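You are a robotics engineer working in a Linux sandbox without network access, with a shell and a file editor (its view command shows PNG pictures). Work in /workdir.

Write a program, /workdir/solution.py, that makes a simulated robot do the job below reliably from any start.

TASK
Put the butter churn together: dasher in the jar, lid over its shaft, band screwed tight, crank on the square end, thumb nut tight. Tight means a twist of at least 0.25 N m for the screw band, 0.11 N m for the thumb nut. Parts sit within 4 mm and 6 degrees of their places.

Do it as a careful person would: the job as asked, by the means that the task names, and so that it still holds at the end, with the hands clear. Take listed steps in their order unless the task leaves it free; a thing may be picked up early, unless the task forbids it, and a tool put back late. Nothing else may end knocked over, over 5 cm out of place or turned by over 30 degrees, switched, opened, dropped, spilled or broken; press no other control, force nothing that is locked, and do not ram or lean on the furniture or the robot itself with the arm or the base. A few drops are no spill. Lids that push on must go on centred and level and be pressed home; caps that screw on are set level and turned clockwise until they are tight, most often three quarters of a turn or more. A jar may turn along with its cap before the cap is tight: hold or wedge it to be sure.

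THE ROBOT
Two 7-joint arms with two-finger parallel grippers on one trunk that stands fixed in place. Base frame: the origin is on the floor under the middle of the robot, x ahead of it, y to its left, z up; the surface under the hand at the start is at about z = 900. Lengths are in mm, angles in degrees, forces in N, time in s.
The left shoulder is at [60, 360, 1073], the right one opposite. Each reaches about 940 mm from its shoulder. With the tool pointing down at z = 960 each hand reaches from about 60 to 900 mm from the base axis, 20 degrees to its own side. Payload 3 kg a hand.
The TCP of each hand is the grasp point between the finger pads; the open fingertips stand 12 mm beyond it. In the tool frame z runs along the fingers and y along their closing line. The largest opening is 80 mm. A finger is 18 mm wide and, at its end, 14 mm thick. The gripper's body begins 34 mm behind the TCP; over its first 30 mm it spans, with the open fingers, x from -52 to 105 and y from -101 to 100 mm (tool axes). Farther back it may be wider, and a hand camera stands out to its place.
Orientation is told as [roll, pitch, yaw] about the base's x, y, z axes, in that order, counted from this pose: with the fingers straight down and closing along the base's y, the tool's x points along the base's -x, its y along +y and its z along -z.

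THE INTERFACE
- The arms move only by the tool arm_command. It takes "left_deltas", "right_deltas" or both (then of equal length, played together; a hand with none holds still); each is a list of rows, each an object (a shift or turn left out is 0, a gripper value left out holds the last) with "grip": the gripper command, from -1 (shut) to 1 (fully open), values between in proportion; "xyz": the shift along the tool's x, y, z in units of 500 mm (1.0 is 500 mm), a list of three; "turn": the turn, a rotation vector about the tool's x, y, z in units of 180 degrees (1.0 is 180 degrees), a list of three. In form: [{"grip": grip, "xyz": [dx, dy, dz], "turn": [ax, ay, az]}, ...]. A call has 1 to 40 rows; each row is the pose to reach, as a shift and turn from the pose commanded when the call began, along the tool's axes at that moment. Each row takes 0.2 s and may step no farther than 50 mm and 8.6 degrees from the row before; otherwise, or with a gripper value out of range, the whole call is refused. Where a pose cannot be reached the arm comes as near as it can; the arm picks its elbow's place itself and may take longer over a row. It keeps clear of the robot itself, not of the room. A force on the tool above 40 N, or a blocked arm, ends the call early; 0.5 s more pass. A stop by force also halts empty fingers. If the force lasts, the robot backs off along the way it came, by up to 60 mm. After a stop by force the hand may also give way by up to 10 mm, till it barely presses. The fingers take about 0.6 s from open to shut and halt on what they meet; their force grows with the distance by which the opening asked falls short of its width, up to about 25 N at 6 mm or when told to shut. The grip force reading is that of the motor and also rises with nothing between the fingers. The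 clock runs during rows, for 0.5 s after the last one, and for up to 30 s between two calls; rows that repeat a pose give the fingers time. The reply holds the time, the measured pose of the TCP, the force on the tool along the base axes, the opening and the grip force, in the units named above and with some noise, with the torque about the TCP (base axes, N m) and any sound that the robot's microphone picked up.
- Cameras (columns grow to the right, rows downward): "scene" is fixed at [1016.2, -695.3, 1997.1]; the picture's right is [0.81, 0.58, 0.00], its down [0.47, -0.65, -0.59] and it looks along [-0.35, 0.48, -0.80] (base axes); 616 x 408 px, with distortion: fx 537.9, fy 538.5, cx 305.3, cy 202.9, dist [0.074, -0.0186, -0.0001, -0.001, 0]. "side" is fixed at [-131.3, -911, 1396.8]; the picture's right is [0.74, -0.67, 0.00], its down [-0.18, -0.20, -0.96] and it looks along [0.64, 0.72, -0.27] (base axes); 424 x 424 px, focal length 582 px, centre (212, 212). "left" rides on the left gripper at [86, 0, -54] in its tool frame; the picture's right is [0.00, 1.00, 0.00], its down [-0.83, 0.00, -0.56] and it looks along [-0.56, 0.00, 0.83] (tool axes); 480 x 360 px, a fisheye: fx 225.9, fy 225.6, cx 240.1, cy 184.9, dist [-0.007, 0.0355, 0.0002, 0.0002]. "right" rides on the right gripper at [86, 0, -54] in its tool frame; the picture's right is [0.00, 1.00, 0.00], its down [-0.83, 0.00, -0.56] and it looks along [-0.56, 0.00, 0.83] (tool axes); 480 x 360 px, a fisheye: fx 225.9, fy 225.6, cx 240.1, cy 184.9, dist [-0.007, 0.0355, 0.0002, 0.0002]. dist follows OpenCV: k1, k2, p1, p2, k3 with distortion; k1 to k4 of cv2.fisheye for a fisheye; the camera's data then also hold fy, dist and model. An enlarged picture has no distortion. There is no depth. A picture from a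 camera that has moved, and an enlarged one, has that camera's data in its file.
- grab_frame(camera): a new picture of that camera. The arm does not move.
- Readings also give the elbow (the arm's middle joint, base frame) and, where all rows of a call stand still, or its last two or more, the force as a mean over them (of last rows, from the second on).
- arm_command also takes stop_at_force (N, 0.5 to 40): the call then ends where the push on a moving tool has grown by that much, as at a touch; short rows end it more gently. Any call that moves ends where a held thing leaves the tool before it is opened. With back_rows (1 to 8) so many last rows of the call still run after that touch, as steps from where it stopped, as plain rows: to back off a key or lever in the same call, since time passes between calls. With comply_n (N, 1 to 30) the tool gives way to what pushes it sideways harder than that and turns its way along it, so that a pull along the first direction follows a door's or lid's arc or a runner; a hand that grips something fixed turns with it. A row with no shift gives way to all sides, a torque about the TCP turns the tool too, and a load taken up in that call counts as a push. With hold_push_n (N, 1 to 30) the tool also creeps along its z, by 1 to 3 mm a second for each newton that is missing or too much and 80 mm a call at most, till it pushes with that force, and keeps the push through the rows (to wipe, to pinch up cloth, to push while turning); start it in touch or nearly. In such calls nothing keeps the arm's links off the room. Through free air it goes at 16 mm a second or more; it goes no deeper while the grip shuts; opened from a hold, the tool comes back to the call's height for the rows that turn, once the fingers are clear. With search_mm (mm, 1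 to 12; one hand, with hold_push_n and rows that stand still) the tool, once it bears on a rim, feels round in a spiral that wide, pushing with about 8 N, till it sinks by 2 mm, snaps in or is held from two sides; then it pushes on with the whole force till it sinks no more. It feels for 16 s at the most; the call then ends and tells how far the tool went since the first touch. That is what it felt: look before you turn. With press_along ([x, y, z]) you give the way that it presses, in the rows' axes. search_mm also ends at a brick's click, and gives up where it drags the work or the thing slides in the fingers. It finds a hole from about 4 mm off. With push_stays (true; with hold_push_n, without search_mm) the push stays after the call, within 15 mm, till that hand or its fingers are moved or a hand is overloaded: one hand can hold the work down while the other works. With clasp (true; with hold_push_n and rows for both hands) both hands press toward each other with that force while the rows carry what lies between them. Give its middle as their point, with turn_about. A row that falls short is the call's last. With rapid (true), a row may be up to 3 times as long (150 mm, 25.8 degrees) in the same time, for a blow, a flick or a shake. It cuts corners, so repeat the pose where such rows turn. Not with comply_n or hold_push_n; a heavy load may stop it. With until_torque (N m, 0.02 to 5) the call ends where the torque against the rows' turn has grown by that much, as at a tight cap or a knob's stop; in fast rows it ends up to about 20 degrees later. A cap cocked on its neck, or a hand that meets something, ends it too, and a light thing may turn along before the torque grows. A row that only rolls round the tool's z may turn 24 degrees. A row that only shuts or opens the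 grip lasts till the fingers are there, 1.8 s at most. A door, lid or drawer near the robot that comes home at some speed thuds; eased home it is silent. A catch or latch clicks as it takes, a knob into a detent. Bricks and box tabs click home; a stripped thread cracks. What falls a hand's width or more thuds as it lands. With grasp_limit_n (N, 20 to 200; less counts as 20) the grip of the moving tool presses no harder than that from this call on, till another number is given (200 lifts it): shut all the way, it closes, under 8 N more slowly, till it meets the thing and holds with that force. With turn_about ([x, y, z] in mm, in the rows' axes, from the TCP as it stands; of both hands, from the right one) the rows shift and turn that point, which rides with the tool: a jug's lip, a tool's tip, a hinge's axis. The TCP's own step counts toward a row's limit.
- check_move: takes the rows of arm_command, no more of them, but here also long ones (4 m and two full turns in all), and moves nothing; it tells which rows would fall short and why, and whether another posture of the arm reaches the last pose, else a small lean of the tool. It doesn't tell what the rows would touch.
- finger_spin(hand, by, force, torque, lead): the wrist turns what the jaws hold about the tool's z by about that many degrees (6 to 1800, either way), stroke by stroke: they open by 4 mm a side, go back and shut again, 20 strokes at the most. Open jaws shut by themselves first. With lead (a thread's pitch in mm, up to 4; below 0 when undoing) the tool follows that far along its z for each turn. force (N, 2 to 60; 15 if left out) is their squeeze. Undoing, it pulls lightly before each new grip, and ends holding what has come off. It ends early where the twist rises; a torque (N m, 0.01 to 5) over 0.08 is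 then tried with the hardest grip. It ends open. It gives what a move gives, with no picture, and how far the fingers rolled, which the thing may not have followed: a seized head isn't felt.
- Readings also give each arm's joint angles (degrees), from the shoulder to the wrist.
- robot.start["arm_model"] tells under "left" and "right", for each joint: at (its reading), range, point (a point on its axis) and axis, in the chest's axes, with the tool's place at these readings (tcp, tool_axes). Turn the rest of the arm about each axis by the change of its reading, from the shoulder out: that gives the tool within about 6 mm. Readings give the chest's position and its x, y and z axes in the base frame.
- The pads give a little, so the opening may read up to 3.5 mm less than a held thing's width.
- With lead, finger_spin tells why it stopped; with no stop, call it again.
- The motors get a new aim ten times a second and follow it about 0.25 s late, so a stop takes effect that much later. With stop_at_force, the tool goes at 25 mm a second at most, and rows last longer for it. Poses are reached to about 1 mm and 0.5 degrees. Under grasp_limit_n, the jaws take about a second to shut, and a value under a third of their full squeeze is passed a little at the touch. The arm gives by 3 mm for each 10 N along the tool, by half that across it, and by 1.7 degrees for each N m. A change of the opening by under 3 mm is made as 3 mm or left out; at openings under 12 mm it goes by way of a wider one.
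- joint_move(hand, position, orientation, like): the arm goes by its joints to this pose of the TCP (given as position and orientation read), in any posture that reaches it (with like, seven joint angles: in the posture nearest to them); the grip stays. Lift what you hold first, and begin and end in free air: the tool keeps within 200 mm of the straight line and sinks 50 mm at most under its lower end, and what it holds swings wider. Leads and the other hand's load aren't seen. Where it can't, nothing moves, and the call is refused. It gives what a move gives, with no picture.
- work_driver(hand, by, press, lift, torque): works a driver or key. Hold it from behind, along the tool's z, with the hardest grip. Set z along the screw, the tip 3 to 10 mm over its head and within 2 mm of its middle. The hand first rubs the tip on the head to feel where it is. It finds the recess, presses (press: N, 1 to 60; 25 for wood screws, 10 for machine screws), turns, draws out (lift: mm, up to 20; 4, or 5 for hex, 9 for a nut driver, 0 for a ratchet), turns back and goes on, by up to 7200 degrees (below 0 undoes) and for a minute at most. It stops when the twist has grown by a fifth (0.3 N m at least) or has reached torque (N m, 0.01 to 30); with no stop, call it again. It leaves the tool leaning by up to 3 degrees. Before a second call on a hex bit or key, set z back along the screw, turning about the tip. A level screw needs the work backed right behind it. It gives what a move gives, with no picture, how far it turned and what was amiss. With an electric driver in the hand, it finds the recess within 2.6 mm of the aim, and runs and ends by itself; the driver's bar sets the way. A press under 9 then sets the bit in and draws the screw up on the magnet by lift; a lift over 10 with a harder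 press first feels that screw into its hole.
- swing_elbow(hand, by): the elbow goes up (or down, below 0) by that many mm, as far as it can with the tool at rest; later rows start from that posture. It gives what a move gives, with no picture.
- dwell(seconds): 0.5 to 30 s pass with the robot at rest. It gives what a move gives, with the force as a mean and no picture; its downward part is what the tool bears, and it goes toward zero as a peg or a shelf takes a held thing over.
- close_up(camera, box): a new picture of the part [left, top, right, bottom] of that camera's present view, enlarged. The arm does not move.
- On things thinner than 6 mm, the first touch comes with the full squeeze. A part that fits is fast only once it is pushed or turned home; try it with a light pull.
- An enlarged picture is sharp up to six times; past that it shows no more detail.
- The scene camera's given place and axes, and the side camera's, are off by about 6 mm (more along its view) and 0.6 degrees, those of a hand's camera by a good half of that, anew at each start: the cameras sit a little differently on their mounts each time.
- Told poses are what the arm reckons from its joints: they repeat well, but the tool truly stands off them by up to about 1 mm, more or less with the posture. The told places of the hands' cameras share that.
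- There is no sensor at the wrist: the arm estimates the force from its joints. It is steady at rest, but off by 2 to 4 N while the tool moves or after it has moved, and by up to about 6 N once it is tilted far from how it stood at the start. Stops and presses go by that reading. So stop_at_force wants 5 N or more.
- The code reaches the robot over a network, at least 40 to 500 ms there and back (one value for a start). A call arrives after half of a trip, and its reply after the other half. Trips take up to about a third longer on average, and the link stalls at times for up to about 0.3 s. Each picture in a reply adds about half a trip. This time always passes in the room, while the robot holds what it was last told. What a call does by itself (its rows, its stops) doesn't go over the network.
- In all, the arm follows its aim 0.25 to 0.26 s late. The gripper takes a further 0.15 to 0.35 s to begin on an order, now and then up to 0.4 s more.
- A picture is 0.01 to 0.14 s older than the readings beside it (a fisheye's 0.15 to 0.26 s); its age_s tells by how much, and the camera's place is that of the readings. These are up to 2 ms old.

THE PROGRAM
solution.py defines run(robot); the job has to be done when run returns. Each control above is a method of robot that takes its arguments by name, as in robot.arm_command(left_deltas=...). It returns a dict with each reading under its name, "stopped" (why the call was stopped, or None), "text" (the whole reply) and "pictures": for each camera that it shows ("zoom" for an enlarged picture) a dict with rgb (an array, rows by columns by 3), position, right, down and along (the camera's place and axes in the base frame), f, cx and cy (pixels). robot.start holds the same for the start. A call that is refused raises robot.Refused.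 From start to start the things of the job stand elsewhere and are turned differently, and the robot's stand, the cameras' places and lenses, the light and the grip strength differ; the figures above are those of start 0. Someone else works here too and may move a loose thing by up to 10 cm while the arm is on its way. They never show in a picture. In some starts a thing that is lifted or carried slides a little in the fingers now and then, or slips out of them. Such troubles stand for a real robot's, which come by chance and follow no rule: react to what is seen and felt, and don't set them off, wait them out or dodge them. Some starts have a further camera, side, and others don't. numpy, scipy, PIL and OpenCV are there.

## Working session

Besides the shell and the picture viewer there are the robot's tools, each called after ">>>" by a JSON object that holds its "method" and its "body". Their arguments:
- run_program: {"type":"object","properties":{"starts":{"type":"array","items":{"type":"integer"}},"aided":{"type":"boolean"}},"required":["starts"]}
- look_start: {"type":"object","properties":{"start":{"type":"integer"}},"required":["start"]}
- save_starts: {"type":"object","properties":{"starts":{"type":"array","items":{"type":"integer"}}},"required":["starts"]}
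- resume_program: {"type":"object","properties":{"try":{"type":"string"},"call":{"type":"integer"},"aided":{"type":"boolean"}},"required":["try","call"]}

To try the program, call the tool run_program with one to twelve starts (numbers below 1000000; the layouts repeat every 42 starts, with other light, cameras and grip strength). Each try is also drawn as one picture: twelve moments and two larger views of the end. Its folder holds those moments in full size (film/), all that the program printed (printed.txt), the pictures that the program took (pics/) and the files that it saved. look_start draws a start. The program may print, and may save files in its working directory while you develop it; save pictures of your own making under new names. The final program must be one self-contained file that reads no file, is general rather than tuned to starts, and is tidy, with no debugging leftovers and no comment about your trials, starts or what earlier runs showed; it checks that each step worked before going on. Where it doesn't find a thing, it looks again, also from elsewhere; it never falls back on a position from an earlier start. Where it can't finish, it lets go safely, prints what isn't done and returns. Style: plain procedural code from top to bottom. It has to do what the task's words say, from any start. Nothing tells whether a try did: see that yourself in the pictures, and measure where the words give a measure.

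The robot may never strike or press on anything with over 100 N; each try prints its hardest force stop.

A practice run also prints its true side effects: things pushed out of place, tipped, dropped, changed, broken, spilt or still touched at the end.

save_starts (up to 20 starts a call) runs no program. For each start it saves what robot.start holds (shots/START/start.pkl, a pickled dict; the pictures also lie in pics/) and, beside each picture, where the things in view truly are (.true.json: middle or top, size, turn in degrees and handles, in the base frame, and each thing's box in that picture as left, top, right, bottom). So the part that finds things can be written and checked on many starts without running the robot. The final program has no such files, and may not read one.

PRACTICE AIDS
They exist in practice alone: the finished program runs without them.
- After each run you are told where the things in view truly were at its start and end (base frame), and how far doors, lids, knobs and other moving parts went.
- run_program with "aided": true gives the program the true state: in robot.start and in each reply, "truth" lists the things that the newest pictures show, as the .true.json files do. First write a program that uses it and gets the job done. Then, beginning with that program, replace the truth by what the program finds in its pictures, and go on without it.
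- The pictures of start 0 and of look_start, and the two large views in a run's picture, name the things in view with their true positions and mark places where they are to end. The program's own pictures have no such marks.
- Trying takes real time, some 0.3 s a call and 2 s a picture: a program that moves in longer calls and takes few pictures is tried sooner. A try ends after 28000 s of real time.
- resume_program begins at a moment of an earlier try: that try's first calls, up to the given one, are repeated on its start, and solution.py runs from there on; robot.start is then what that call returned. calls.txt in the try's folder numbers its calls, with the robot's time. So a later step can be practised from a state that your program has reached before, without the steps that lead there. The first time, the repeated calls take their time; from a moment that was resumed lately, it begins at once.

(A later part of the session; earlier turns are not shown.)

View /workdir/v/a.png

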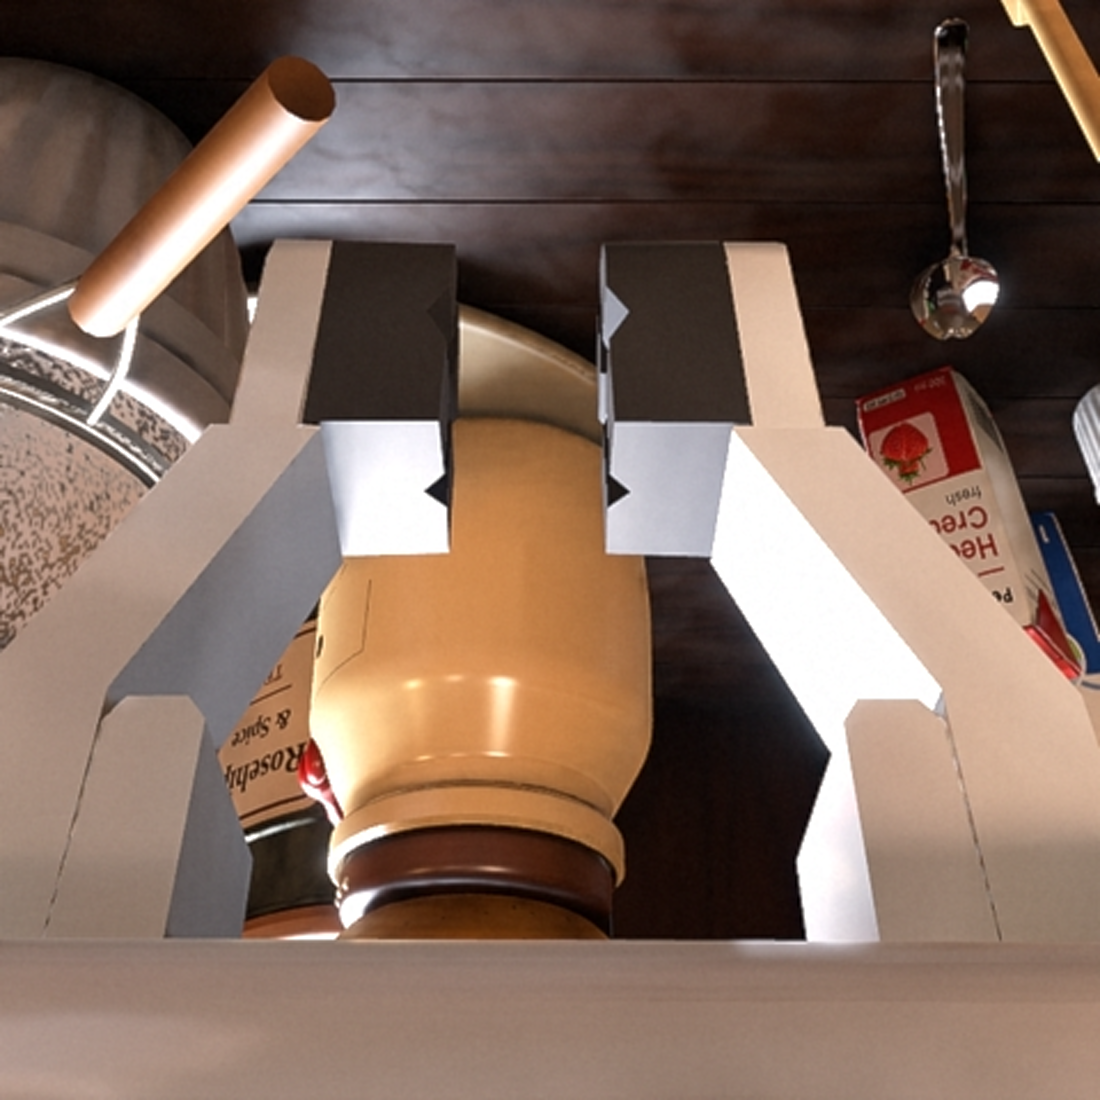

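```bash
cd /workdir/dev; ls -la; cat b.sh; for f in head geo shapes vision; do echo "#### $f"; cat $f.py; done
```

```text
total 172
drwxr-xr-x 2 agent agent 4096 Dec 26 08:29 .
drwxr-xr-x 9 agent agent 4096 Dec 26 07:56 ..
-rw-r--r-- 1 agent agent  278 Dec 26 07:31 C20.pkl
-rw-r--r-- 1 agent agent 3385 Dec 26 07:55 arm.py
-rwxr-xr-x 1 agent agent  152 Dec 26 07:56 b.sh
-rw-r--r-- 1 agent agent 1762 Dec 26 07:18 base.py
-rw-r--r-- 1 agent agent 3416 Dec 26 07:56 dbg.py
-rw-r--r-- 1 agent agent 1909 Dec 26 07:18 e1.py
-rw-r--r-- 1 agent agent  952 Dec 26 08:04 e10.py
-rw-r--r-- 1 agent agent 2273 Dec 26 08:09 e11.py
-rw-r--r-- 1 agent agent 1450 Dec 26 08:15 e12.py
-rw-r--r-- 1 agent agent  954 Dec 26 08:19 e13.py
-rw-r--r-- 1 agent agent  934 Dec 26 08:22 e14.py
-rw-r--r-- 1 agent agent 1115 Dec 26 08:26 e15.py
-rw-r--r-- 1 agent agent 2605 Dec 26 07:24 e2.py
-rw-r--r-- 1 agent agent 3171 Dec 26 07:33 e3.py
-rw-r--r-- 1 agent agent 1096 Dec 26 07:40 e4.py
-rw-r--r-- 1 agent agent 1885 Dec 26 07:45 e5.py
-rw-r--r-- 1 agent agent 1385 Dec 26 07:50 e6.py
-rw-r--r-- 1 agent agent 2503 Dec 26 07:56 e7.py
-rw-r--r-- 1 agent agent 1037 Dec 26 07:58 e8.py
-rw-r--r-- 1 agent agent 1239 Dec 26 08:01 e9.py
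-rw-r--r-- 1 agent agent 1175 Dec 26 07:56 geo.py
-rw-r--r-- 1 agent agent  180 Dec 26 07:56 head.py
-rw-r--r-- 1 agent agent 4602 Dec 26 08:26 motion.py
-rw-r--r-- 1 agent agent 5778 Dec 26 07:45 motion0.py
-rw-r--r-- 1 agent agent 5358 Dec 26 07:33 shapes.py
-rw-r--r-- 1 agent agent  923 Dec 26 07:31 t1.py
-rw-r--r-- 1 agent agent 1351 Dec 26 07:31 t2.py
-rw-r--r-- 1 agent agent 2346 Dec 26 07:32 t3.py
-rw-r--r-- 1 agent agent  869 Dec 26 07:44 t4.py
-rw-r--r-- 1 agent agent  808 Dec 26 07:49 t5.py
-rw-r--r-- 1 agent agent 1325 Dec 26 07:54 t6.py
-rw-r--r-- 1 agent agent 1145 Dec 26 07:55 t7.py
-rw-r--r-- 1 agent agent  227 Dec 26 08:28 t8.py
-rw-r--r-- 1 agent agent  746 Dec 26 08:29 t9.py
-rw-r--r-- 1 agent agent 2348 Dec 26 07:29 t_cal.py
-rw-r--r-- 1 agent agent 7516 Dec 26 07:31 vision.py
-rw-r--r-- 1 agent agent 2957 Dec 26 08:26 xp.py
#!/bin/bash
cd /workdir/dev; cat head.py geo.py shapes.py vision.py arm.py motion.py xp.py $1.py > ../solution.py; python3 -m py_compile ../solution.py
#### head
import cv2
import numpy as np
from scipy import ndimage
from scipy.optimize import least_squares
from scipy.spatial.transform import Rotation

HANDS = ('left', 'right')
STATE = {}
#### geo

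# ---------------------------------------------------------------- poses

DOWN = np.diag([-1.0, 1.0, -1.0])


def pose(p=(0, 0, 0), R=None):
    T = np.eye(4)
    T[:3, 3] = p
    if R is not None:
        T[:3, :3] = R
    return T


def spin(axis, degrees):
    return Rotation.from_euler(axis, degrees, degrees=True).as_matrix()


def inv(T):
    return pose(-T[:3, :3].T @ T[:3, 3], T[:3, :3].T)


def apply(T, points):
    return np.asarray(points, float) @ T[:3, :3].T + T[:3, 3]


def nudged(T, d):
    """T shifted by d[:3] mm and turned about its own origin by d[3:] degrees (outer axes)."""
    return pose(T[:3, 3] + d[:3], Rotation.from_rotvec(d[3:6], degrees=True).as_matrix() @ T[:3, :3])


def gap(A, B):
    """The nudge that takes A to B."""
    return np.r_[B[:3, 3] - A[:3, 3], Rotation.from_matrix(B[:3, :3] @ A[:3, :3].T).as_rotvec(degrees=True)]


def raised(T, dz):
    return pose(T[:3, 3] + [0, 0, dz], T[:3, :3])


def tilt_of(T):
    return np.degrees(np.arccos(np.clip(T[2, 2], -1, 1)))


def yaw_of(T):
    return np.degrees(np.arctan2(T[1, 0], T[0, 0]))


def unit(v):
    return v / np.maximum(np.linalg.norm(v, axis=-1, keepdims=True), 1e-9)
#### shapes


# ---------------------------------------------------------------- shapes of the parts
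# A shape is a list of pieces in the part's own frame (z up its axis, origin at its foot):
#   ('round', x, y, radius, z0, z1, edges)       a solid cylinder; edges from top, bottom and sides
#   ('block', x, y, half_x, half_y, z0, z1, edges)  a solid box
#   ('ring', x, y, radius, z) and ('line', corners)  lines that hide nothing


def square(half, z):
    return ('line', [(half, half, z), (-half, half, z), (-half, -half, z), (half, -half, z), (half, half, z)])


def paddle(along_x):
    """Two opposite blades of the dasher."""
    rim = [(6, 0), (22.8, 0), (25.3, 2.5), (25.3, 65), (19.8, 70.7), (6, 70.7)]
    lines = [('line', [(s * a, b, z) if along_x else (b, s * a, z) for a, z in rim]) for s in (1, -1) for b in (2.45, -2.45)]
    return lines + [('block', 0, 0) + ((25.2, 2.4) if along_x else (2.4, 25.2)) + (0, 65, '')]


TIP = [('round', 0, 0, 2.45, 186.2, 196.5, 's'), ('ring', 0, 0, 1.5, 197.5), ('block', 0, 0, 3.15, 3.15, 172.9, 186.2, 'ts')]
SHAPES = {
    'jar': [('ring', 0, 0, 27.3, 150), ('ring', 0, 0, 30.5, 150), ('ring', 0, 0, 47, 110), ('round', 0, 0, 47, 10, 110, 's')],
    'dasher': TIP + [('round', 0, 0, 5.0, 70.7, 172.9, 'ts')] + paddle(True) + paddle(False),
    'lid': [('round', 0, 0, 30.8, 4.4, 6.4, 't'), ('round', 0, 0, 10.92, 6.4, 31.2, 'bs'), ('ring', 0, 0, 10.1, 32), ('ring', 0, 0, 5.45, 32)],
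    'band': [('round', 0, 0, 33.7, 2, 16.3, 'ts'), ('ring', 0, 0, 24.95, 16.3), ('round', 0, 0, 34.3, 0.2, 1.5, 'b')],
    'crank': [('round', 0, 0, 9.5, 0, 13.6, 'ts'), square(3.4, 13.6), ('block', 28, 0, 20, 5.6, 0, 5, ''),
              ('line', [(10, 5.6, 4.8), (46, 5.6, 4.8)]), ('line', [(10, -5.6, 4.8), (46, -5.6, 4.8)]), ('round', 55.5, 0, 8.5, 13, 39.5, 's')],
    'nut': [('round', 0, 0, 10.4, 4, 13.75, 'tbs'), ('ring', 0, 0, 2.6, 14), ('round', 0, 0, 7.45, 0, 4, 'bs')],
}


def outline(shape, eye, step):
    """Points along the edges of a shape as they are seen from eye, with their directions and their piece's number."""
    points, ways, pieces = [], [], []

    def add(p, t, k):
        points.append(p), ways.append(t), pieces.append(np.full(len(p), k))

    def line(a, b, k):
        a, b = np.array(a, float), np.array(b, float)
        n = max(2, int(np.linalg.norm(b - a) / step))
        add(a + (np.arange(n)[:, None] + 0.5) / n * (b - a), np.tile(unit(b - a), (n, 1)), k)

    def ring(x, y, r, z, k):
        a = np.linspace(0, 2 * np.pi, max(8, int(2 * np.pi * r / step)), endpoint=False)
        add(np.c_[x + r * np.cos(a), y + r * np.sin(a), 0 * a + z], np.c_[-np.sin(a), np.cos(a), 0 * a], k)

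    for k, (kind, *d) in enumerate(shape):
        if kind == 'ring':
            ring(*d, k)
        elif kind == 'line':
            for a, b in zip(d[0], d[0][1:]):
                line(a, b, k)
        elif kind == 'round':
            x, y, r, z0, z1, edges = d
            for z in [z1] * ('t' in edges) + [z0] * ('b' in edges):
                ring(x, y, r, z, k + (0.1 if z == z1 else 0.2))
            far = np.hypot(eye[0] - x, eye[1] - y)
            if 's' in edges and far > 1.2 * r:
                for s in (1, -1):
                    a = np.arctan2(eye[1] - y, eye[0] - x) + s * np.arccos(r / far)
                    ends = [(x + r * np.cos(a), y + r * np.sin(a), z) for z in (z0, z1)[::s]]
                    line(*ends, k + 0.3)
        else:
            x, y, hx, hy, z0, z1, edges = d
            corners = [(x + hx, y + hy), (x - hx, y + hy), (x - hx, y - hy), (x + hx, y - hy)]
            for a, b in zip(corners, corners[1:] + corners[:1]):
                for z in [z1] * ('t' in edges) + [z0] * ('b' in edges):
                    line(a + (z,), b + (z,), k + (0.1 if z == z1 else 0.2))
                if 's' in edges:
                    line(a + (z0,), a + (z1,), k + 0.3)
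    return np.vstack(points), np.vstack(ways), np.concatenate(pieces)


def hidden(points, eye, shape, grow=-0.15):
    """Which points lie behind a solid piece of the shape."""
    ray = eye - points
    ray = np.where(abs(ray) < 1e-9, 1e-9, ray)
    out = np.zeros(len(points), bool)
    for kind, *d in shape:
        if kind == 'round':
            x, y, r, z0, z1, _ = d
            t = np.sort(np.c_[z0 - grow - points[:, 2], z1 + grow - points[:, 2]] / ray[:, 2:], 1)
            lo, hi = np.maximum(t[:, 0], 0), np.minimum(t[:, 1], 1)
            p = points[:, :2] - (x, y)
            t = np.clip(-(p * ray[:, :2]).sum(1) / (ray[:, :2] ** 2).sum(1), lo, hi)
            out |= (lo < hi) & (np.linalg.norm(p + t[:, None] * ray[:, :2], axis=1) < r + grow)
        elif kind == 'block':
            x, y, hx, hy, z0, z1, _ = d
            a = (np.array([x - hx, y - hy, z0]) - grow - points) / ray
            b = (np.array([x + hx, y + hy, z1]) + grow - points) / ray
            out |= np.maximum(np.minimum(a, b).max(1), 0) < np.minimum(np.maximum(a, b).min(1), 1)
    return out


def gripper_shape(width):
    """What of the gripper stands in its own camera's view, in the tool frame."""
    shape = [('block', 0, 0, 26, 101, -100, -35, '')]
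    for s in (1, -1):
        shape += [('block', 0, s * (width / 2 + 7), 9, 7, -9, 12, ''), ('block', 0, s * (width / 2 + 13), 10, 10, -22, -4, ''),
                  ('block', 0, s * (width / 2 + 17), 11, 11, -36, -20, '')]
    return shape
#### vision


# ---------------------------------------------------------------- fitting shapes to pictures


def make_view(picture, mount=np.eye(4), blockers=()):
    """A picture with its camera's pose (corrected by mount) and the shapes that hide parts of it."""
    u, _, v = np.linalg.svd(np.array([picture['right'], picture['down'], picture['along']]).T)
    told = pose(picture['position'], u @ v)
    return {'told': told, 'T': told @ mount, 'f': np.array([picture['f'], picture.get('fy', picture['f'])]),
            'c': np.array([picture['cx'], picture['cy']]), 'model': picture.get('model'), 'dist': picture.get('dist'),
            'rgb': picture['rgb'], 'tone': np.log(picture['rgb'].astype(np.float32) + 40), 'blockers': list(blockers), 'slopes': {}}


def project(view, points):
    q = apply(inv(view['T']), points)
    if view['model'] == 'fisheye':
        r = np.hypot(q[..., :1], q[..., 1:2]) + 1e-9
        t, k = np.arctan2(r, q[..., 2:]), view['dist']
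        flat = q[..., :2] / r * t * (1 + k[0] * t ** 2 + k[1] * t ** 4 + k[2] * t ** 6 + k[3] * t ** 8)
    else:
        flat = q[..., :2] / np.maximum(q[..., 2:], 1.0)
        if view['model'] == 'radial':
            r2 = np.minimum((flat ** 2).sum(-1, keepdims=True), 1.5)
            flat = flat * (1 + view['dist'][0] * r2 + view['dist'][1] * r2 ** 2)
    return flat * view['f'] + view['c']


def in_picture(view, uv, border=3):
    h, w = view['rgb'].shape[:2]
    inside = (uv[..., 0] > border) & (uv[..., 0] < w - border) & (uv[..., 1] > border) & (uv[..., 1] < h - border)
    if view['model'] == 'fisheye':
        inside &= np.linalg.norm(uv - view['c'], axis=-1) < 0.5 * w
    return inside


def unblocked(view, points):
    clear = np.ones(len(points), bool)
    for shape, T in view['blockers']:
        clear &= ~hidden(apply(inv(T), points), apply(inv(T), view['T'][:3, 3]), shape, 0.8)
    return clear


def sample(image, uv):
    flat = uv.reshape(-1, 2).astype(np.float32)
    padded = np.zeros((-(-len(flat) // 1024) * 1024, 2), np.float32)
    padded[:len(flat)] = flat
    out = cv2.remap(image, padded.reshape(-1, 1024, 2), None, cv2.INTER_LINEAR, borderMode=cv2.BORDER_REPLICATE)
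    return out.reshape((-1,) + image.shape[2:])[:len(flat)].reshape(uv.shape[:-1] + image.shape[2:])


def pixels_per_mm(view, point):
    return np.linalg.norm(project(view, point + view['T'][:3, 0]) - project(view, point))


def visible_edges(view, shape, T, step):
    """The edge points of a shape at T that the view shows: in the shape's frame, with their normals in the picture."""
    eye = apply(inv(T), view['T'][:3, 3])
    points, ways, pieces = outline(shape, eye, step)
    uv = project(view, apply(T, points))
    along = project(view, apply(T, points + 0.1 * ways)) - uv
    keep = ~hidden(points, eye, shape) & unblocked(view, apply(T, points)) & in_picture(view, uv)
    return points[keep], unit(along[keep]) @ [[0, -1], [1, 0]], pieces[keep]


def edge_strength(view, uv, normals, blur):
    """How clearly an edge with these normals passes through the pixels uv, from 0 to 1."""
    blur = round(max(blur, 0.7), 1)
    if blur not in view['slopes']:
        soft = cv2.GaussianBlur(view['tone'], (0, 0), blur)
        gx, gy = (cv2.Sobel(soft, cv2.CV_32F, dx, 1 - dx, scale=blur / 8) for dx in (1, 0))
        view['slopes'][blur] = np.dstack([(gx * gx).sum(2), (gx * gy).sum(2), (gy * gy).sum(2)])
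    xx, xy, yy = np.moveaxis(sample(view['slopes'][blur], uv), -1, 0)
    nx, ny = normals[..., 0], normals[..., 1]
    across = xx * nx * nx + 2 * xy * nx * ny + yy * ny * ny
    return np.maximum(across - 2 * (xx + yy - across), 0) / (xx + yy + 0.06 ** 2) * in_picture(view, uv)


def search(views, shape, T, shifts, grain, turns=(0,)):
    """The best pose among T shifted by each of shifts and turned about its axis by each of turns, with its score."""
    best = (T, -1.0)
    for turn in turns:
        turned = T @ pose(R=spin('z', turn))
        total, count = np.zeros(len(shifts)), 1e-9
        for view in views:
            points, normals, _ = visible_edges(view, shape, turned, max(2.0 * grain, 1.5))
            if len(points):
                uv = project(view, apply(turned, points) + shifts[:, None])
                total += edge_strength(view, uv, normals, 0.6 * grain * pixels_per_mm(view, apply(turned, points.mean(0)))).sum(1)
                count += len(points)
        if total.max() / count > best[1]:
            best = (nudged(turned, np.r_[shifts[total.argmax()], 0, 0, 0]), total.max() / count)
    return best


def grid(reach, grain):
    """Shifts on a lattice that reaches so far along x, y and z."""
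    axes = [np.arange(-int(r / grain), int(r / grain) + 1) * grain for r in reach]
    return np.stack(np.meshgrid(*axes), -1).reshape(-1, 3).astype(float)


def nearest_edges(view, uv, normals, window):
    """How far along its normal the picture's edge lies from each point (pixels), and how clear it is."""
    steps = np.arange(-2 * (int(window) + 4), 2 * (int(window) + 4) + 1) / 2
    beside = normals @ [[0, 1], [-1, 0]]
    strip = uv[:, None, None] + normals[:, None, None] * steps[:, None, None] + beside[:, None, None] * np.arange(-2, 3)[:, None]
    profile = sample(view['tone'], strip).mean(2)
    slope = np.linalg.norm(ndimage.gaussian_filter1d(profile, 2.0, axis=1, order=1, mode='nearest'), axis=2) * 2
    peak = np.zeros(slope.shape, bool)
    peak[:, 1:-1] = (slope[:, 1:-1] >= slope[:, :-2]) & (slope[:, 1:-1] > slope[:, 2:]) & (abs(steps[1:-1]) <= window)
    k = np.clip((peak * np.sqrt(slope) * np.exp(-(steps / window) ** 2)).argmax(1), 1, len(steps) - 2)
    a, b, c = (slope[np.arange(len(k)), k + j] for j in (-1, 0, 1))
    found = peak[np.arange(len(k)), k]
    offset = steps[k] + 0.25 * np.clip((a - c) / np.minimum(a - 2 * b + c, -1e-9), -1, 1)
    return offset, found * b ** 2 / (b ** 2 + 0.04 ** 2)


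def fit(views, shape, T, doubt, reach=2.0, prior=None, step=1.0):
    """Move a shape from T until its edges lie on the pictures' edges.

    doubt gives the standard deviations (mm, degrees) by which it may be off prior. Returns the pose and the share of
    its visible edges that the pictures bear out.
    """
    prior = T if prior is None else prior
    support = 0.0
    for window in np.geomspace(reach, 0.3, 8):
        rows, misses, weights, borne = [], [], [], []
        for view in views:
            points, normals, _ = visible_edges(view, shape, T, step)
            if len(points) < 5:
                continue
            scale = pixels_per_mm(view, apply(T, points.mean(0)))
            uv = project(view, apply(T, points))
            span = max(window * scale, 2.5)
            offset, clear = nearest_edges(view, uv, normals, span)
            moved = [project(view, apply(nudged(T, 0.01 * e), points)) - uv for e in np.eye(6)]
            rows.append(np.stack([(m * normals).sum(1) for m in moved], 1) * 100 / span)
            misses.append(offset / span), weights.append(clear), borne.append(clear * (abs(offset) < 0.7 * span))
        if not rows:
            return T, 0.0
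        J, miss, weight = np.vstack(rows), np.concatenate(misses), np.concatenate(weights)
        stiff = np.diag(1 / np.maximum(doubt, 1e-3) ** 2)
        d = np.zeros(6)
        for _ in range(4):
            w = weight / (1 + ((miss - J @ d) / 0.3) ** 2)
            d = np.linalg.solve(J.T @ (w[:, None] * J) + stiff, J.T @ (w * miss) + stiff @ gap(T, prior))
        T, support = nudged(T, d), np.concatenate(borne).mean()
    return T, support
```

```bash
cd /workdir/dev; for f in arm motion xp dbg t7 e15; do echo "#### $f"; cat $f.py; done
```

```text
#### arm


# ---------------------------------------------------------------- the arms' geometry
# A stance is a tool pose written as x, y, z, yaw, lean, roll. With a positive lean the camera's side of the hand dips.


def pose_of(stances):
    stances = np.asarray(stances, float)
    T = np.zeros(stances.shape[:-1] + (4, 4))
    turn = Rotation.from_euler('ZYX', stances[..., 3:].reshape(-1, 3) * [1, -1, 1], degrees=True).as_matrix()
    T[..., :3, :3], T[..., :3, 3], T[..., 3, 3] = (turn @ DOWN).reshape(T[..., :3, :3].shape), stances[..., :3], 1
    return T


def stance_of(hand, T):
    """The stance of a tool pose, with the yaw counted the way the wrist can turn."""
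    angles = Rotation.from_matrix((T[..., :3, :3] @ DOWN).reshape(-1, 3, 3)).as_euler('ZYX', degrees=True) * [1, -1, 1]
    stances = np.concatenate([T[..., :3, 3], angles.reshape(T.shape[:-2] + (3,))], -1)
    middle = bearing(hand, stances) + (45 if hand == 'right' else -45)
    stances[..., 3] = (stances[..., 3] - middle + 180) % 360 - 180 + middle
    return stances


def shoulder(hand):
    return apply(STATE['chest'], STATE['arms'][hand]['point'][0])


def bearing(hand, points):
    way = np.asarray(points)[..., :2] - shoulder(hand)[:2]
    return np.degrees(np.arctan2(way[..., 1], way[..., 0]))


def links(hand, q):
    """For rows of joint angles: the tool's axes and place, and a point on each joint with its axis."""
    arm = STATE['arms'][hand]
    R, p = np.tile(STATE['chest'][:3, :3], (len(q), 1, 1)), STATE['chest'][:3, 3]
    points, axes = [], []
    for axis, point, angle in zip(unit(np.array(arm['axis'])), np.array(arm['point']), np.radians(q - arm['at']).T):
        points.append(R @ point + p), axes.append(R @ axis)
        R = R @ Rotation.from_rotvec(angle[:, None] * axis).as_matrix()
        p = points[-1] - R @ point
    return R @ np.array(arm['tool_axes']).T, R @ arm['tcp'] + p, np.stack(points, 1), np.stack(axes, 1)


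def follow(hand, q, routes):
    """Play routes of stances through from the joint angles q, as the arm would.

    Returns the joint angles at each stance and the ease up to there: the least distance in degrees from a joint's end,
    from the stretched arm and from a swinging shoulder. It is negative where the arm would fall short.
    """
    low, high = np.array(STATE['arms'][hand]['range']).T + np.array([[0, 0, 0, 22, 0, 0, 0], [0] * 7])
    q = np.tile(q, (len(routes), 1)) if np.ndim(q) == 1 else np.array(q, float)
    ease, angles, eases = np.full(len(q), 99.0), [], []
    for a, b in zip(routes.swapaxes(0, 1), routes.swapaxes(0, 1)[1:]):
        count = int((abs(b - a) / [30, 30, 30, 9, 6, 6]).max()) + 1
        for share in np.r_[np.arange(1, count + 1) / count, 1]:
            T = pose_of(a + share * (b - a))
            R, p, points, axes = links(hand, q)
            miss = np.c_[(T[:, :3, 3] - p) / 1000, Rotation.from_matrix(T[:, :3, :3] @ R.swapaxes(1, 2)).as_rotvec()]
            J = np.concatenate([np.cross(axes, p[:, None] - points) / 1000, axes], 2)
            step = np.degrees(J @ np.linalg.solve(J.swapaxes(1, 2) @ J + 1e-5 * np.eye(6), miss[..., None]))[..., 0]
            q = q + np.clip(step, -40, 40)
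            ease = np.minimum(ease, np.minimum(np.minimum(q - low, high - q).min(1), 2 * (30 - abs(step).max(1))))
        angles.append(q), eases.append(ease)
    return np.stack(angles, 1), np.stack(eases, 1)
#### motion


# ---------------------------------------------------------------- moving and looking


def act(control, **arguments):
    reply = getattr(STATE['robot'], control)(**arguments)
    if 'left_position' in reply:
        STATE['read'] = reply
    return reply


def reading(hand, what):
    return np.array(STATE['read'][hand + '_' + what], float)


def tool(hand):
    return pose(reading(hand, 'position'), spin('xyz', reading(hand, 'orientation')) @ DOWN)


def commanded(hand):
    return STATE['aims'].setdefault(hand, (tool(hand), 1))[0]


def send(paths, opening=None, **options):
    """One call that takes each hand through its tool poses. Keeps track of the commanded poses, from which rows count."""
    deltas = {}
    for hand, poses in paths.items():
        steps = [gap(np.eye(4), inv(commanded(hand)) @ T) for T in poses]
        grip = {} if opening is None else {'grip': float(np.clip(opening / 40 - 1, -1, 1))}
        deltas[hand + '_deltas'] = [dict(grip, xyz=(d[:3] / 500).tolist(), turn=(d[3:] / 180).tolist()) for d in steps]
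    reply = act('arm_command', **deltas, **options)
    arrived = not reply['stopped'] and 'out of reach' not in reply['text']
    for hand, poses in paths.items():
        miss, count = gap(poses[-1], tool(hand)), STATE['aims'].pop(hand)[1]
        if arrived and 'hold_push_n' not in options and np.linalg.norm(miss[:3]) < 2.5 and np.linalg.norm(miss[3:]) < 1.3:
            STATE['aims'][hand] = (nudged(poses[-1], miss / (count + 1)), min(count + 1, 6))
    return arrived


def rows_through(hand, targets, step):
    """The stances of the rows that lead from the commanded pose through the targets."""
    corners = stance_of(hand, np.array([commanded(hand)] + list(np.reshape(targets, (-1, 4, 4)))))
    rows = []
    for a, b in zip(corners, corners[1:]):
        turn = np.hypot(b[3] - a[3], np.linalg.norm(b[4:] - a[4:])) + 0.7 * abs(b[5] - a[5])
        count = int(max(np.linalg.norm(b[:3] - a[:3]) / step, turn / 8.0)) + 1
        rows += [a + (b - a) * k / count for k in range(1, count + 1)]
    return rows


def move_hands(targets, opening=None, step=45.0, rest=0, **options):
    """Take each hand through one or more tool poses in straight lines. Tells whether they got there."""
    rows = {hand: rows_through(hand, goals, step) for hand, goals in targets.items()}
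    total = max(map(len, rows.values())) + rest
    rows = {hand: np.array(own + own[-1:] * (total - len(own))) for hand, own in rows.items()}
    done = 0
    while done < total:
        swing = np.max([abs(own[done:, 3:] - own[done, 3:]).sum(1) for own in rows.values()], 0)
        count = min(40, np.argmax(np.r_[swing, 999] > 165))
        if not send({hand: pose_of(own[done:done + count]) for hand, own in rows.items()}, opening, **options):
            return False
        done += count
    return True


def move(hand, targets, opening=None, step=45.0, rest=0, **options):
    return move_hands({hand: targets}, opening, step, rest, **options)


def jaws(hand, opening, **options):
    """Drive the fingers to this opening and return the width they then have."""
    act('arm_command', **{hand + '_deltas': [{'grip': float(np.clip(opening / 40 - 1, -1, 1))}]}, **options)
    return float(reading(hand, 'grip_width'))


def turned(T, centre, degrees, rise=0.0):
    """T turned about the upright line through centre."""
    return pose(np.add(centre, [0, 0, rise]), spin('z', degrees)) @ pose(-np.asarray(centre)) @ T


def hand_view(hand, picture):
    return make_view(picture, STATE['mounts'][hand], [(gripper_shape(reading(hand, 'grip_width')), tool(hand))])


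def zoom(hand, centre, radius):
    """An enlarged view of the surroundings of a point from this hand's camera."""
    lens = dict(STATE['lenses'][hand], T=tool(hand) @ STATE['cameras'][hand] @ STATE['mounts'][hand])
    uv, size = project(lens, centre), lens['rgb'].shape[1::-1]
    half = np.clip(radius * pixels_per_mm(lens, centre), 40, 170)
    uv = np.clip(uv, half, np.array(size) - half)
    return hand_view(hand, act('close_up', camera=hand, box=np.r_[uv - half, uv + half].round().astype(int).tolist())['pictures']['zoom'])


def begin(robot):
    STATE.clear()
    STATE.update(robot=robot, read=robot.start, aims={}, arms=robot.start['arm_model'],
                 chest=pose(robot.start['chest position'], np.array(robot.start['chest axes']).T),
                 mounts={hand: np.eye(4) for hand in HANDS}, lenses={hand: make_view(robot.start['pictures'][hand]) for hand in HANDS})
    STATE['cameras'] = {hand: inv(tool(hand)) @ STATE['lenses'][hand]['told'] for hand in HANDS}
#### xp

import pickle, types
np.set_printoptions(suppress=True, linewidth=170, precision=2)
def aim(p, yaw=0.0, lean=0.0): return pose_of(np.r_[p, yaw, lean, 0])
def say(tag, hand):
    r = STATE['read']
    print(tag, 't', r['time_s'], r[hand + '_position'], stance_of(hand, tool(hand))[3:].round(1), 'F', r[hand + '_force'], 'M', r[hand + '_moment'], 'w', r[hand + '_grip_width'], r[hand + '_grip_force'], (r['stopped'] or '')[:110])
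    x = [l for l in r['text'].split('\n') if not l.startswith(('left_', 'right_', 'chest', 'time_s', 'left joints', 'right joints', 'truth', 'stopped', 'stops so'))]
    if x: print('   TEXT', x)
def truth(r=None):
    r = r or act('grab_frame', camera='scene')
    return {t['name'].split()[-1]: t for t in r['truth'] if t['name'] != 'lid'}
def tell(names=None):
    T = truth()
    print('   TRUTH', ' '.join(f"{k}{[int(x) for x in T[k]['centre']]}y{T[k]['yaw']:.0f}t{T[k]['tilt']}" for k in (names or SHAPES) if k in T))
MID = {'jar': (0, 0, 135), 'dasher': (0, 0, 170), 'lid': (0, 0, 14), 'band': (0, 0, 8), 'crank': (25, 0, 15), 'nut': (0, 0, 7)}
RAD = {'jar': 55, 'dasher': 40, 'lid': 42, 'band': 45, 'crank': 48, 'nut': 22}
def look(hand, centre, radius, name):
    v = zoom(hand, np.array(centre, float), radius)
    STATE['n'] = STATE.get('n', 0) + 1
    pickle.dump(dict(v, tool=tool(hand), tone=None), open('v%03d_%s.pkl' % (STATE['n'], name), 'wb'))
    return v
def locate(hand, name, T, reach=8, turns=(0,), doubt=(5, 5, 0.5, 0, 0, 5), shape=None, v=None):
    shape = shape or SHAPES[name]
    v = v or look(hand, apply(T, MID[name]), RAD[name], name)
    T1, s = search([v], shape, T, grid([reach, reach, 0], 1), 1, turns)
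    T1, su = fit([v], shape, T1, np.array(doubt, float), prior=T1)
    print('locate', name, T1[:3, 3].round(2), 'yaw %.1f tilt %.1f score %.2f sup %.2f' % (yaw_of(T1), tilt_of(T1), s, su))
    return T1, v
def in_hand(hand, name, G, v=None):
    T = tool(hand) @ G
    v = v or look(hand, apply(T, MID[name]), RAD[name], 'h_' + name)
    T1, s = search([v], SHAPES[name], T, grid([3, 2, 3], 1), 1)
    T1, su = fit([v], SHAPES[name], T1, np.array([3, 3, 3, 3, 3, 3.0]), prior=T)
    print('in hand', name, gap(T, T1).round(2), 'score %.2f sup %.2f' % (s, su))
    return inv(tool(hand)) @ T1
def resume(robot, s):
    st = pickle.load(open('/workdir/shots/%d/start.pkl' % s, 'rb'))
    begin(types.SimpleNamespace(start=st)); STATE['robot'] = robot; STATE['read'] = robot.start
def tl(names=None):
    T = truth(STATE['read'])
    print('   truth', ' '.join(f"{k}{[int(x) for x in T[k]['centre']]}y{T[k]['yaw']:.0f}t{T[k]['tilt']}" for k in (names or SHAPES) if k in T))
def keep(v, hand, name):
    STATE['n'] = STATE.get('n', 0) + 1
    pickle.dump(dict(v, tool=tool(hand), tone=None, hand=hand, width=float(reading(hand, 'grip_width')), q={h: reading(h, 'joint angles') for h in HANDS}, tools={h: tool(h) for h in HANDS}), open('v%03d_%s.pkl' % (STATE['n'], name), 'wb'))
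    return v
#### dbg
import sys,pickle,glob,json,os
exec(''.join(open('/workdir/dev/'+f+'.py').read() for f in ['head','geo','shapes','vision']))
def draw(view,items,size=560,step=1.0):
    im=view['rgb'][:,:,::-1].copy(); s=size/max(im.shape[:2]); im=cv2.resize(im,None,fx=s,fy=s,interpolation=cv2.INTER_CUBIC)
    for shape,T in items:
        p,n,k=visible_edges(view,shape,T,step)
        if not len(p): continue
        for u in project(view,apply(T,p)):
            cv2.circle(im,tuple(np.round(((u+.5)*s-.5)*16).astype(int)),14,(0,255,0),-1,cv2.LINE_AA,4)
    c=np.zeros((size,size,3),np.uint8); c[:im.shape[0],:im.shape[1]]=im[:size,:size]
    return c
def sheet(ims,name,n=3):
    ims=list(ims); n=min(n,len(ims))
    while len(ims)%n: ims.append(np.zeros_like(ims[0]))
    cv2.imwrite(name,np.vstack([np.hstack(ims[i:i+n]) for i in range(0,len(ims),n)]))
def groups(view,shape,T,win=0.8):
    p,n,k=visible_edges(view,shape,T,0.7); sc=pixels_per_mm(view,apply(T,p.mean(0)))
    o,c=nearest_edges(view,project(view,apply(T,p)),n,win*sc)
    return ' '.join(f"{g:.1f}:{np.median(o[(k==g)&(c>.3)])/sc:+.2f}({(c[k==g]>.3).mean():.1f})" for g in np.unique(k) if ((k==g)&(c>.3)).sum()>2)
np.set_printoptions(suppress=True,precision=2,linewidth=170)
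def fitdims(sets,fn,dims,wins=(2,1.5,1,.8,.6,.5,.4,.3,.3),dsig=None):
    """sets: list of [views,T,doubt]"""
    names=list(dims); x=np.array([dims[k] for k in names],float); x0=x.copy(); n=len(x)
    pri=[s[1].copy() for s in sets]
    sig=np.array([(dsig or {}).get(k,2.0) for k in names])
    for win in wins:
        H=np.zeros((n+6*len(sets),)*2); b=np.zeros(len(H))
        sh=fn(**dict(zip(names,x)))
        for si,(views,T,doubt) in enumerate(sets):
            for v in views:
                eye=apply(inv(T),v['T'][:3,3]); P,W,K=outline(sh,eye,0.6)
                uv=project(v,apply(T,P)); al=project(v,apply(T,P+.1*W))-uv
                keep=~hidden(P,eye,sh)&unblocked(v,apply(T,P))&in_picture(v,uv); N=unit(al)@[[0,-1],[1,0]]
                sc=pixels_per_mm(v,apply(T,P[keep].mean(0))); span=max(win*sc,2.5)
                o,c=nearest_edges(v,uv[keep],N[keep],span)
                J=np.zeros((keep.sum(),len(H)))
                for j in range(n):
                    for e in (1e-4,-1e-4):
                        y=x.copy(); y[j]+=e; P2=outline(fn(**dict(zip(names,y))),eye,0.6)[0]
                        if len(P2)==len(P): J[:,j]=((project(v,apply(T,P2))-uv)*N).sum(1)[keep]/e; break
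                for j,e in enumerate(np.eye(6)):
                    J[:,n+6*si+j]=((project(v,apply(nudged(T,.01*e),P))-uv)*N).sum(1)[keep]*100
                J/=span; m=o/span; w=c/(1+(m/.4)**2)
                H+=J.T@(w[:,None]*J); b+=J.T@(w*m)
            S=np.diag(1/np.maximum(doubt,1e-3)**2); i=slice(n+6*si,n+6*si+6); H[i,i]+=S; b[i]+=S@gap(T,pri[si])
        H[:n,:n]+=np.diag(1/sig**2); b[:n]+=(x0-x)/sig**2
        d=np.linalg.solve(H,b); x+=d[:n]
        for si,s in enumerate(sets): s[1]=nudged(s[1],d[n+6*si:n+6*si+6])
    out=dict(zip(names,np.round(x,2).tolist())); print(out); print([s[1][:3,3].round(2) for s in sets],[round(yaw_of(s[1]),1) for s in sets])
    return fn(**out)
def LV(f):
    n,pic,C,Tt,w=pickle.load(open(glob.glob(f)[0],'rb')); v=make_view(pic,C,[(gripper_shape(w),Tt)]); v['tool']=Tt; return v
def LV(f):
    v=pickle.load(open(sorted(glob.glob(f))[0],'rb')); v['tone']=np.log(v['rgb'].astype(np.float32)+40); v['slopes']={}; return v
#### t7
exec(open('/workdir/dev/dbg.py').read()); exec(open('/workdir/dev/arm.py').read())
import time
def load(s):
    st=pickle.load(open(f'/workdir/shots/{s}/start.pkl','rb'))
    T={}
    for f in glob.glob(f'/workdir/shots/{s}/pics/*.true.json'):
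        for t in json.load(open(f))['things']:
            if t['name']!='lid': T[t['name'].split()[-1]]=t
    return st,T
if __name__=='__main__':
  for s in [20,0,3,17,2,12,15,25,28]:
    st,T=load(s); STATE={'arms':st['arm_model'],'chest':pose(st['chest position'],np.array(st['chest axes']).T)}
    J=np.array(T['jar']['centre'][:2])
    for h in ('left','right'):
        q0=np.array(st[h+'_joint angles']); s0=np.r_[st[h+'_position'],0,0,0]; az=bearing(h,J); sg=1 if h=='right' else -1
        for lean in (40,-40):
            ys=az+sg*np.arange(-120,230,10)
            R=np.array([[s0,np.r_[(s0[:2]+J)/2,1170,y,lean/2,0],np.r_[J,1150,y,lean,0],np.r_[J,1053,y,lean,0]] for y in ys])
            t=time.time(); q,e=follow(h,q0,R)
            print(s,h[0],int(np.linalg.norm(J-shoulder(h)[:2])),f'{lean:3d}',''.join('.' if x<0 else str(min(9,int(x/5))) for x in e[:,-1]),'%.2f'%(time.time()-t))
#### e15
def run(robot):
    begin(robot)
    for k, (l, r) in enumerate([((450, 370), (450, -370)), ((450, 160), (450, -160)), ((640, 160), (640, -160)), ((640, 380), (640, -380)), ((580, 0), (430, -450))]):
        ok = move_hands({'left': aim(l + (1210,)), 'right': aim(r + (1210,))}, rest=1)
        print(k, ok, STATE['read']['time_s'])
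        for h in HANDS:
            keep(hand_view(h, act('grab_frame', camera=h)['pictures'][h]), h, 'survey')
        if k == 0:
            keep(make_view(act('grab_frame', camera='scene')['pictures']['scene']), h, 'scene')
        if k == 2:
            for w in (80, 40, 12):
                act('arm_command', left_deltas=[{'grip': w / 40 - 1}], right_deltas=[{'grip': w / 40 - 1}])
                for h in HANDS: keep(zoom(h, apply(tool(h), [0, 0, -3]), w / 2 + 26), h, 'fingers')
            act('arm_command', left_deltas=[{'grip': -1}], right_deltas=[{'grip': -1}])
            print('grip', [reading(h, 'grip_force') for h in HANDS])
            act('arm_command', left_deltas=[{'grip': 1}], right_deltas=[{'grip': 1}])
    pickle.dump(truth(), open('truth.pkl', 'wb'))
```

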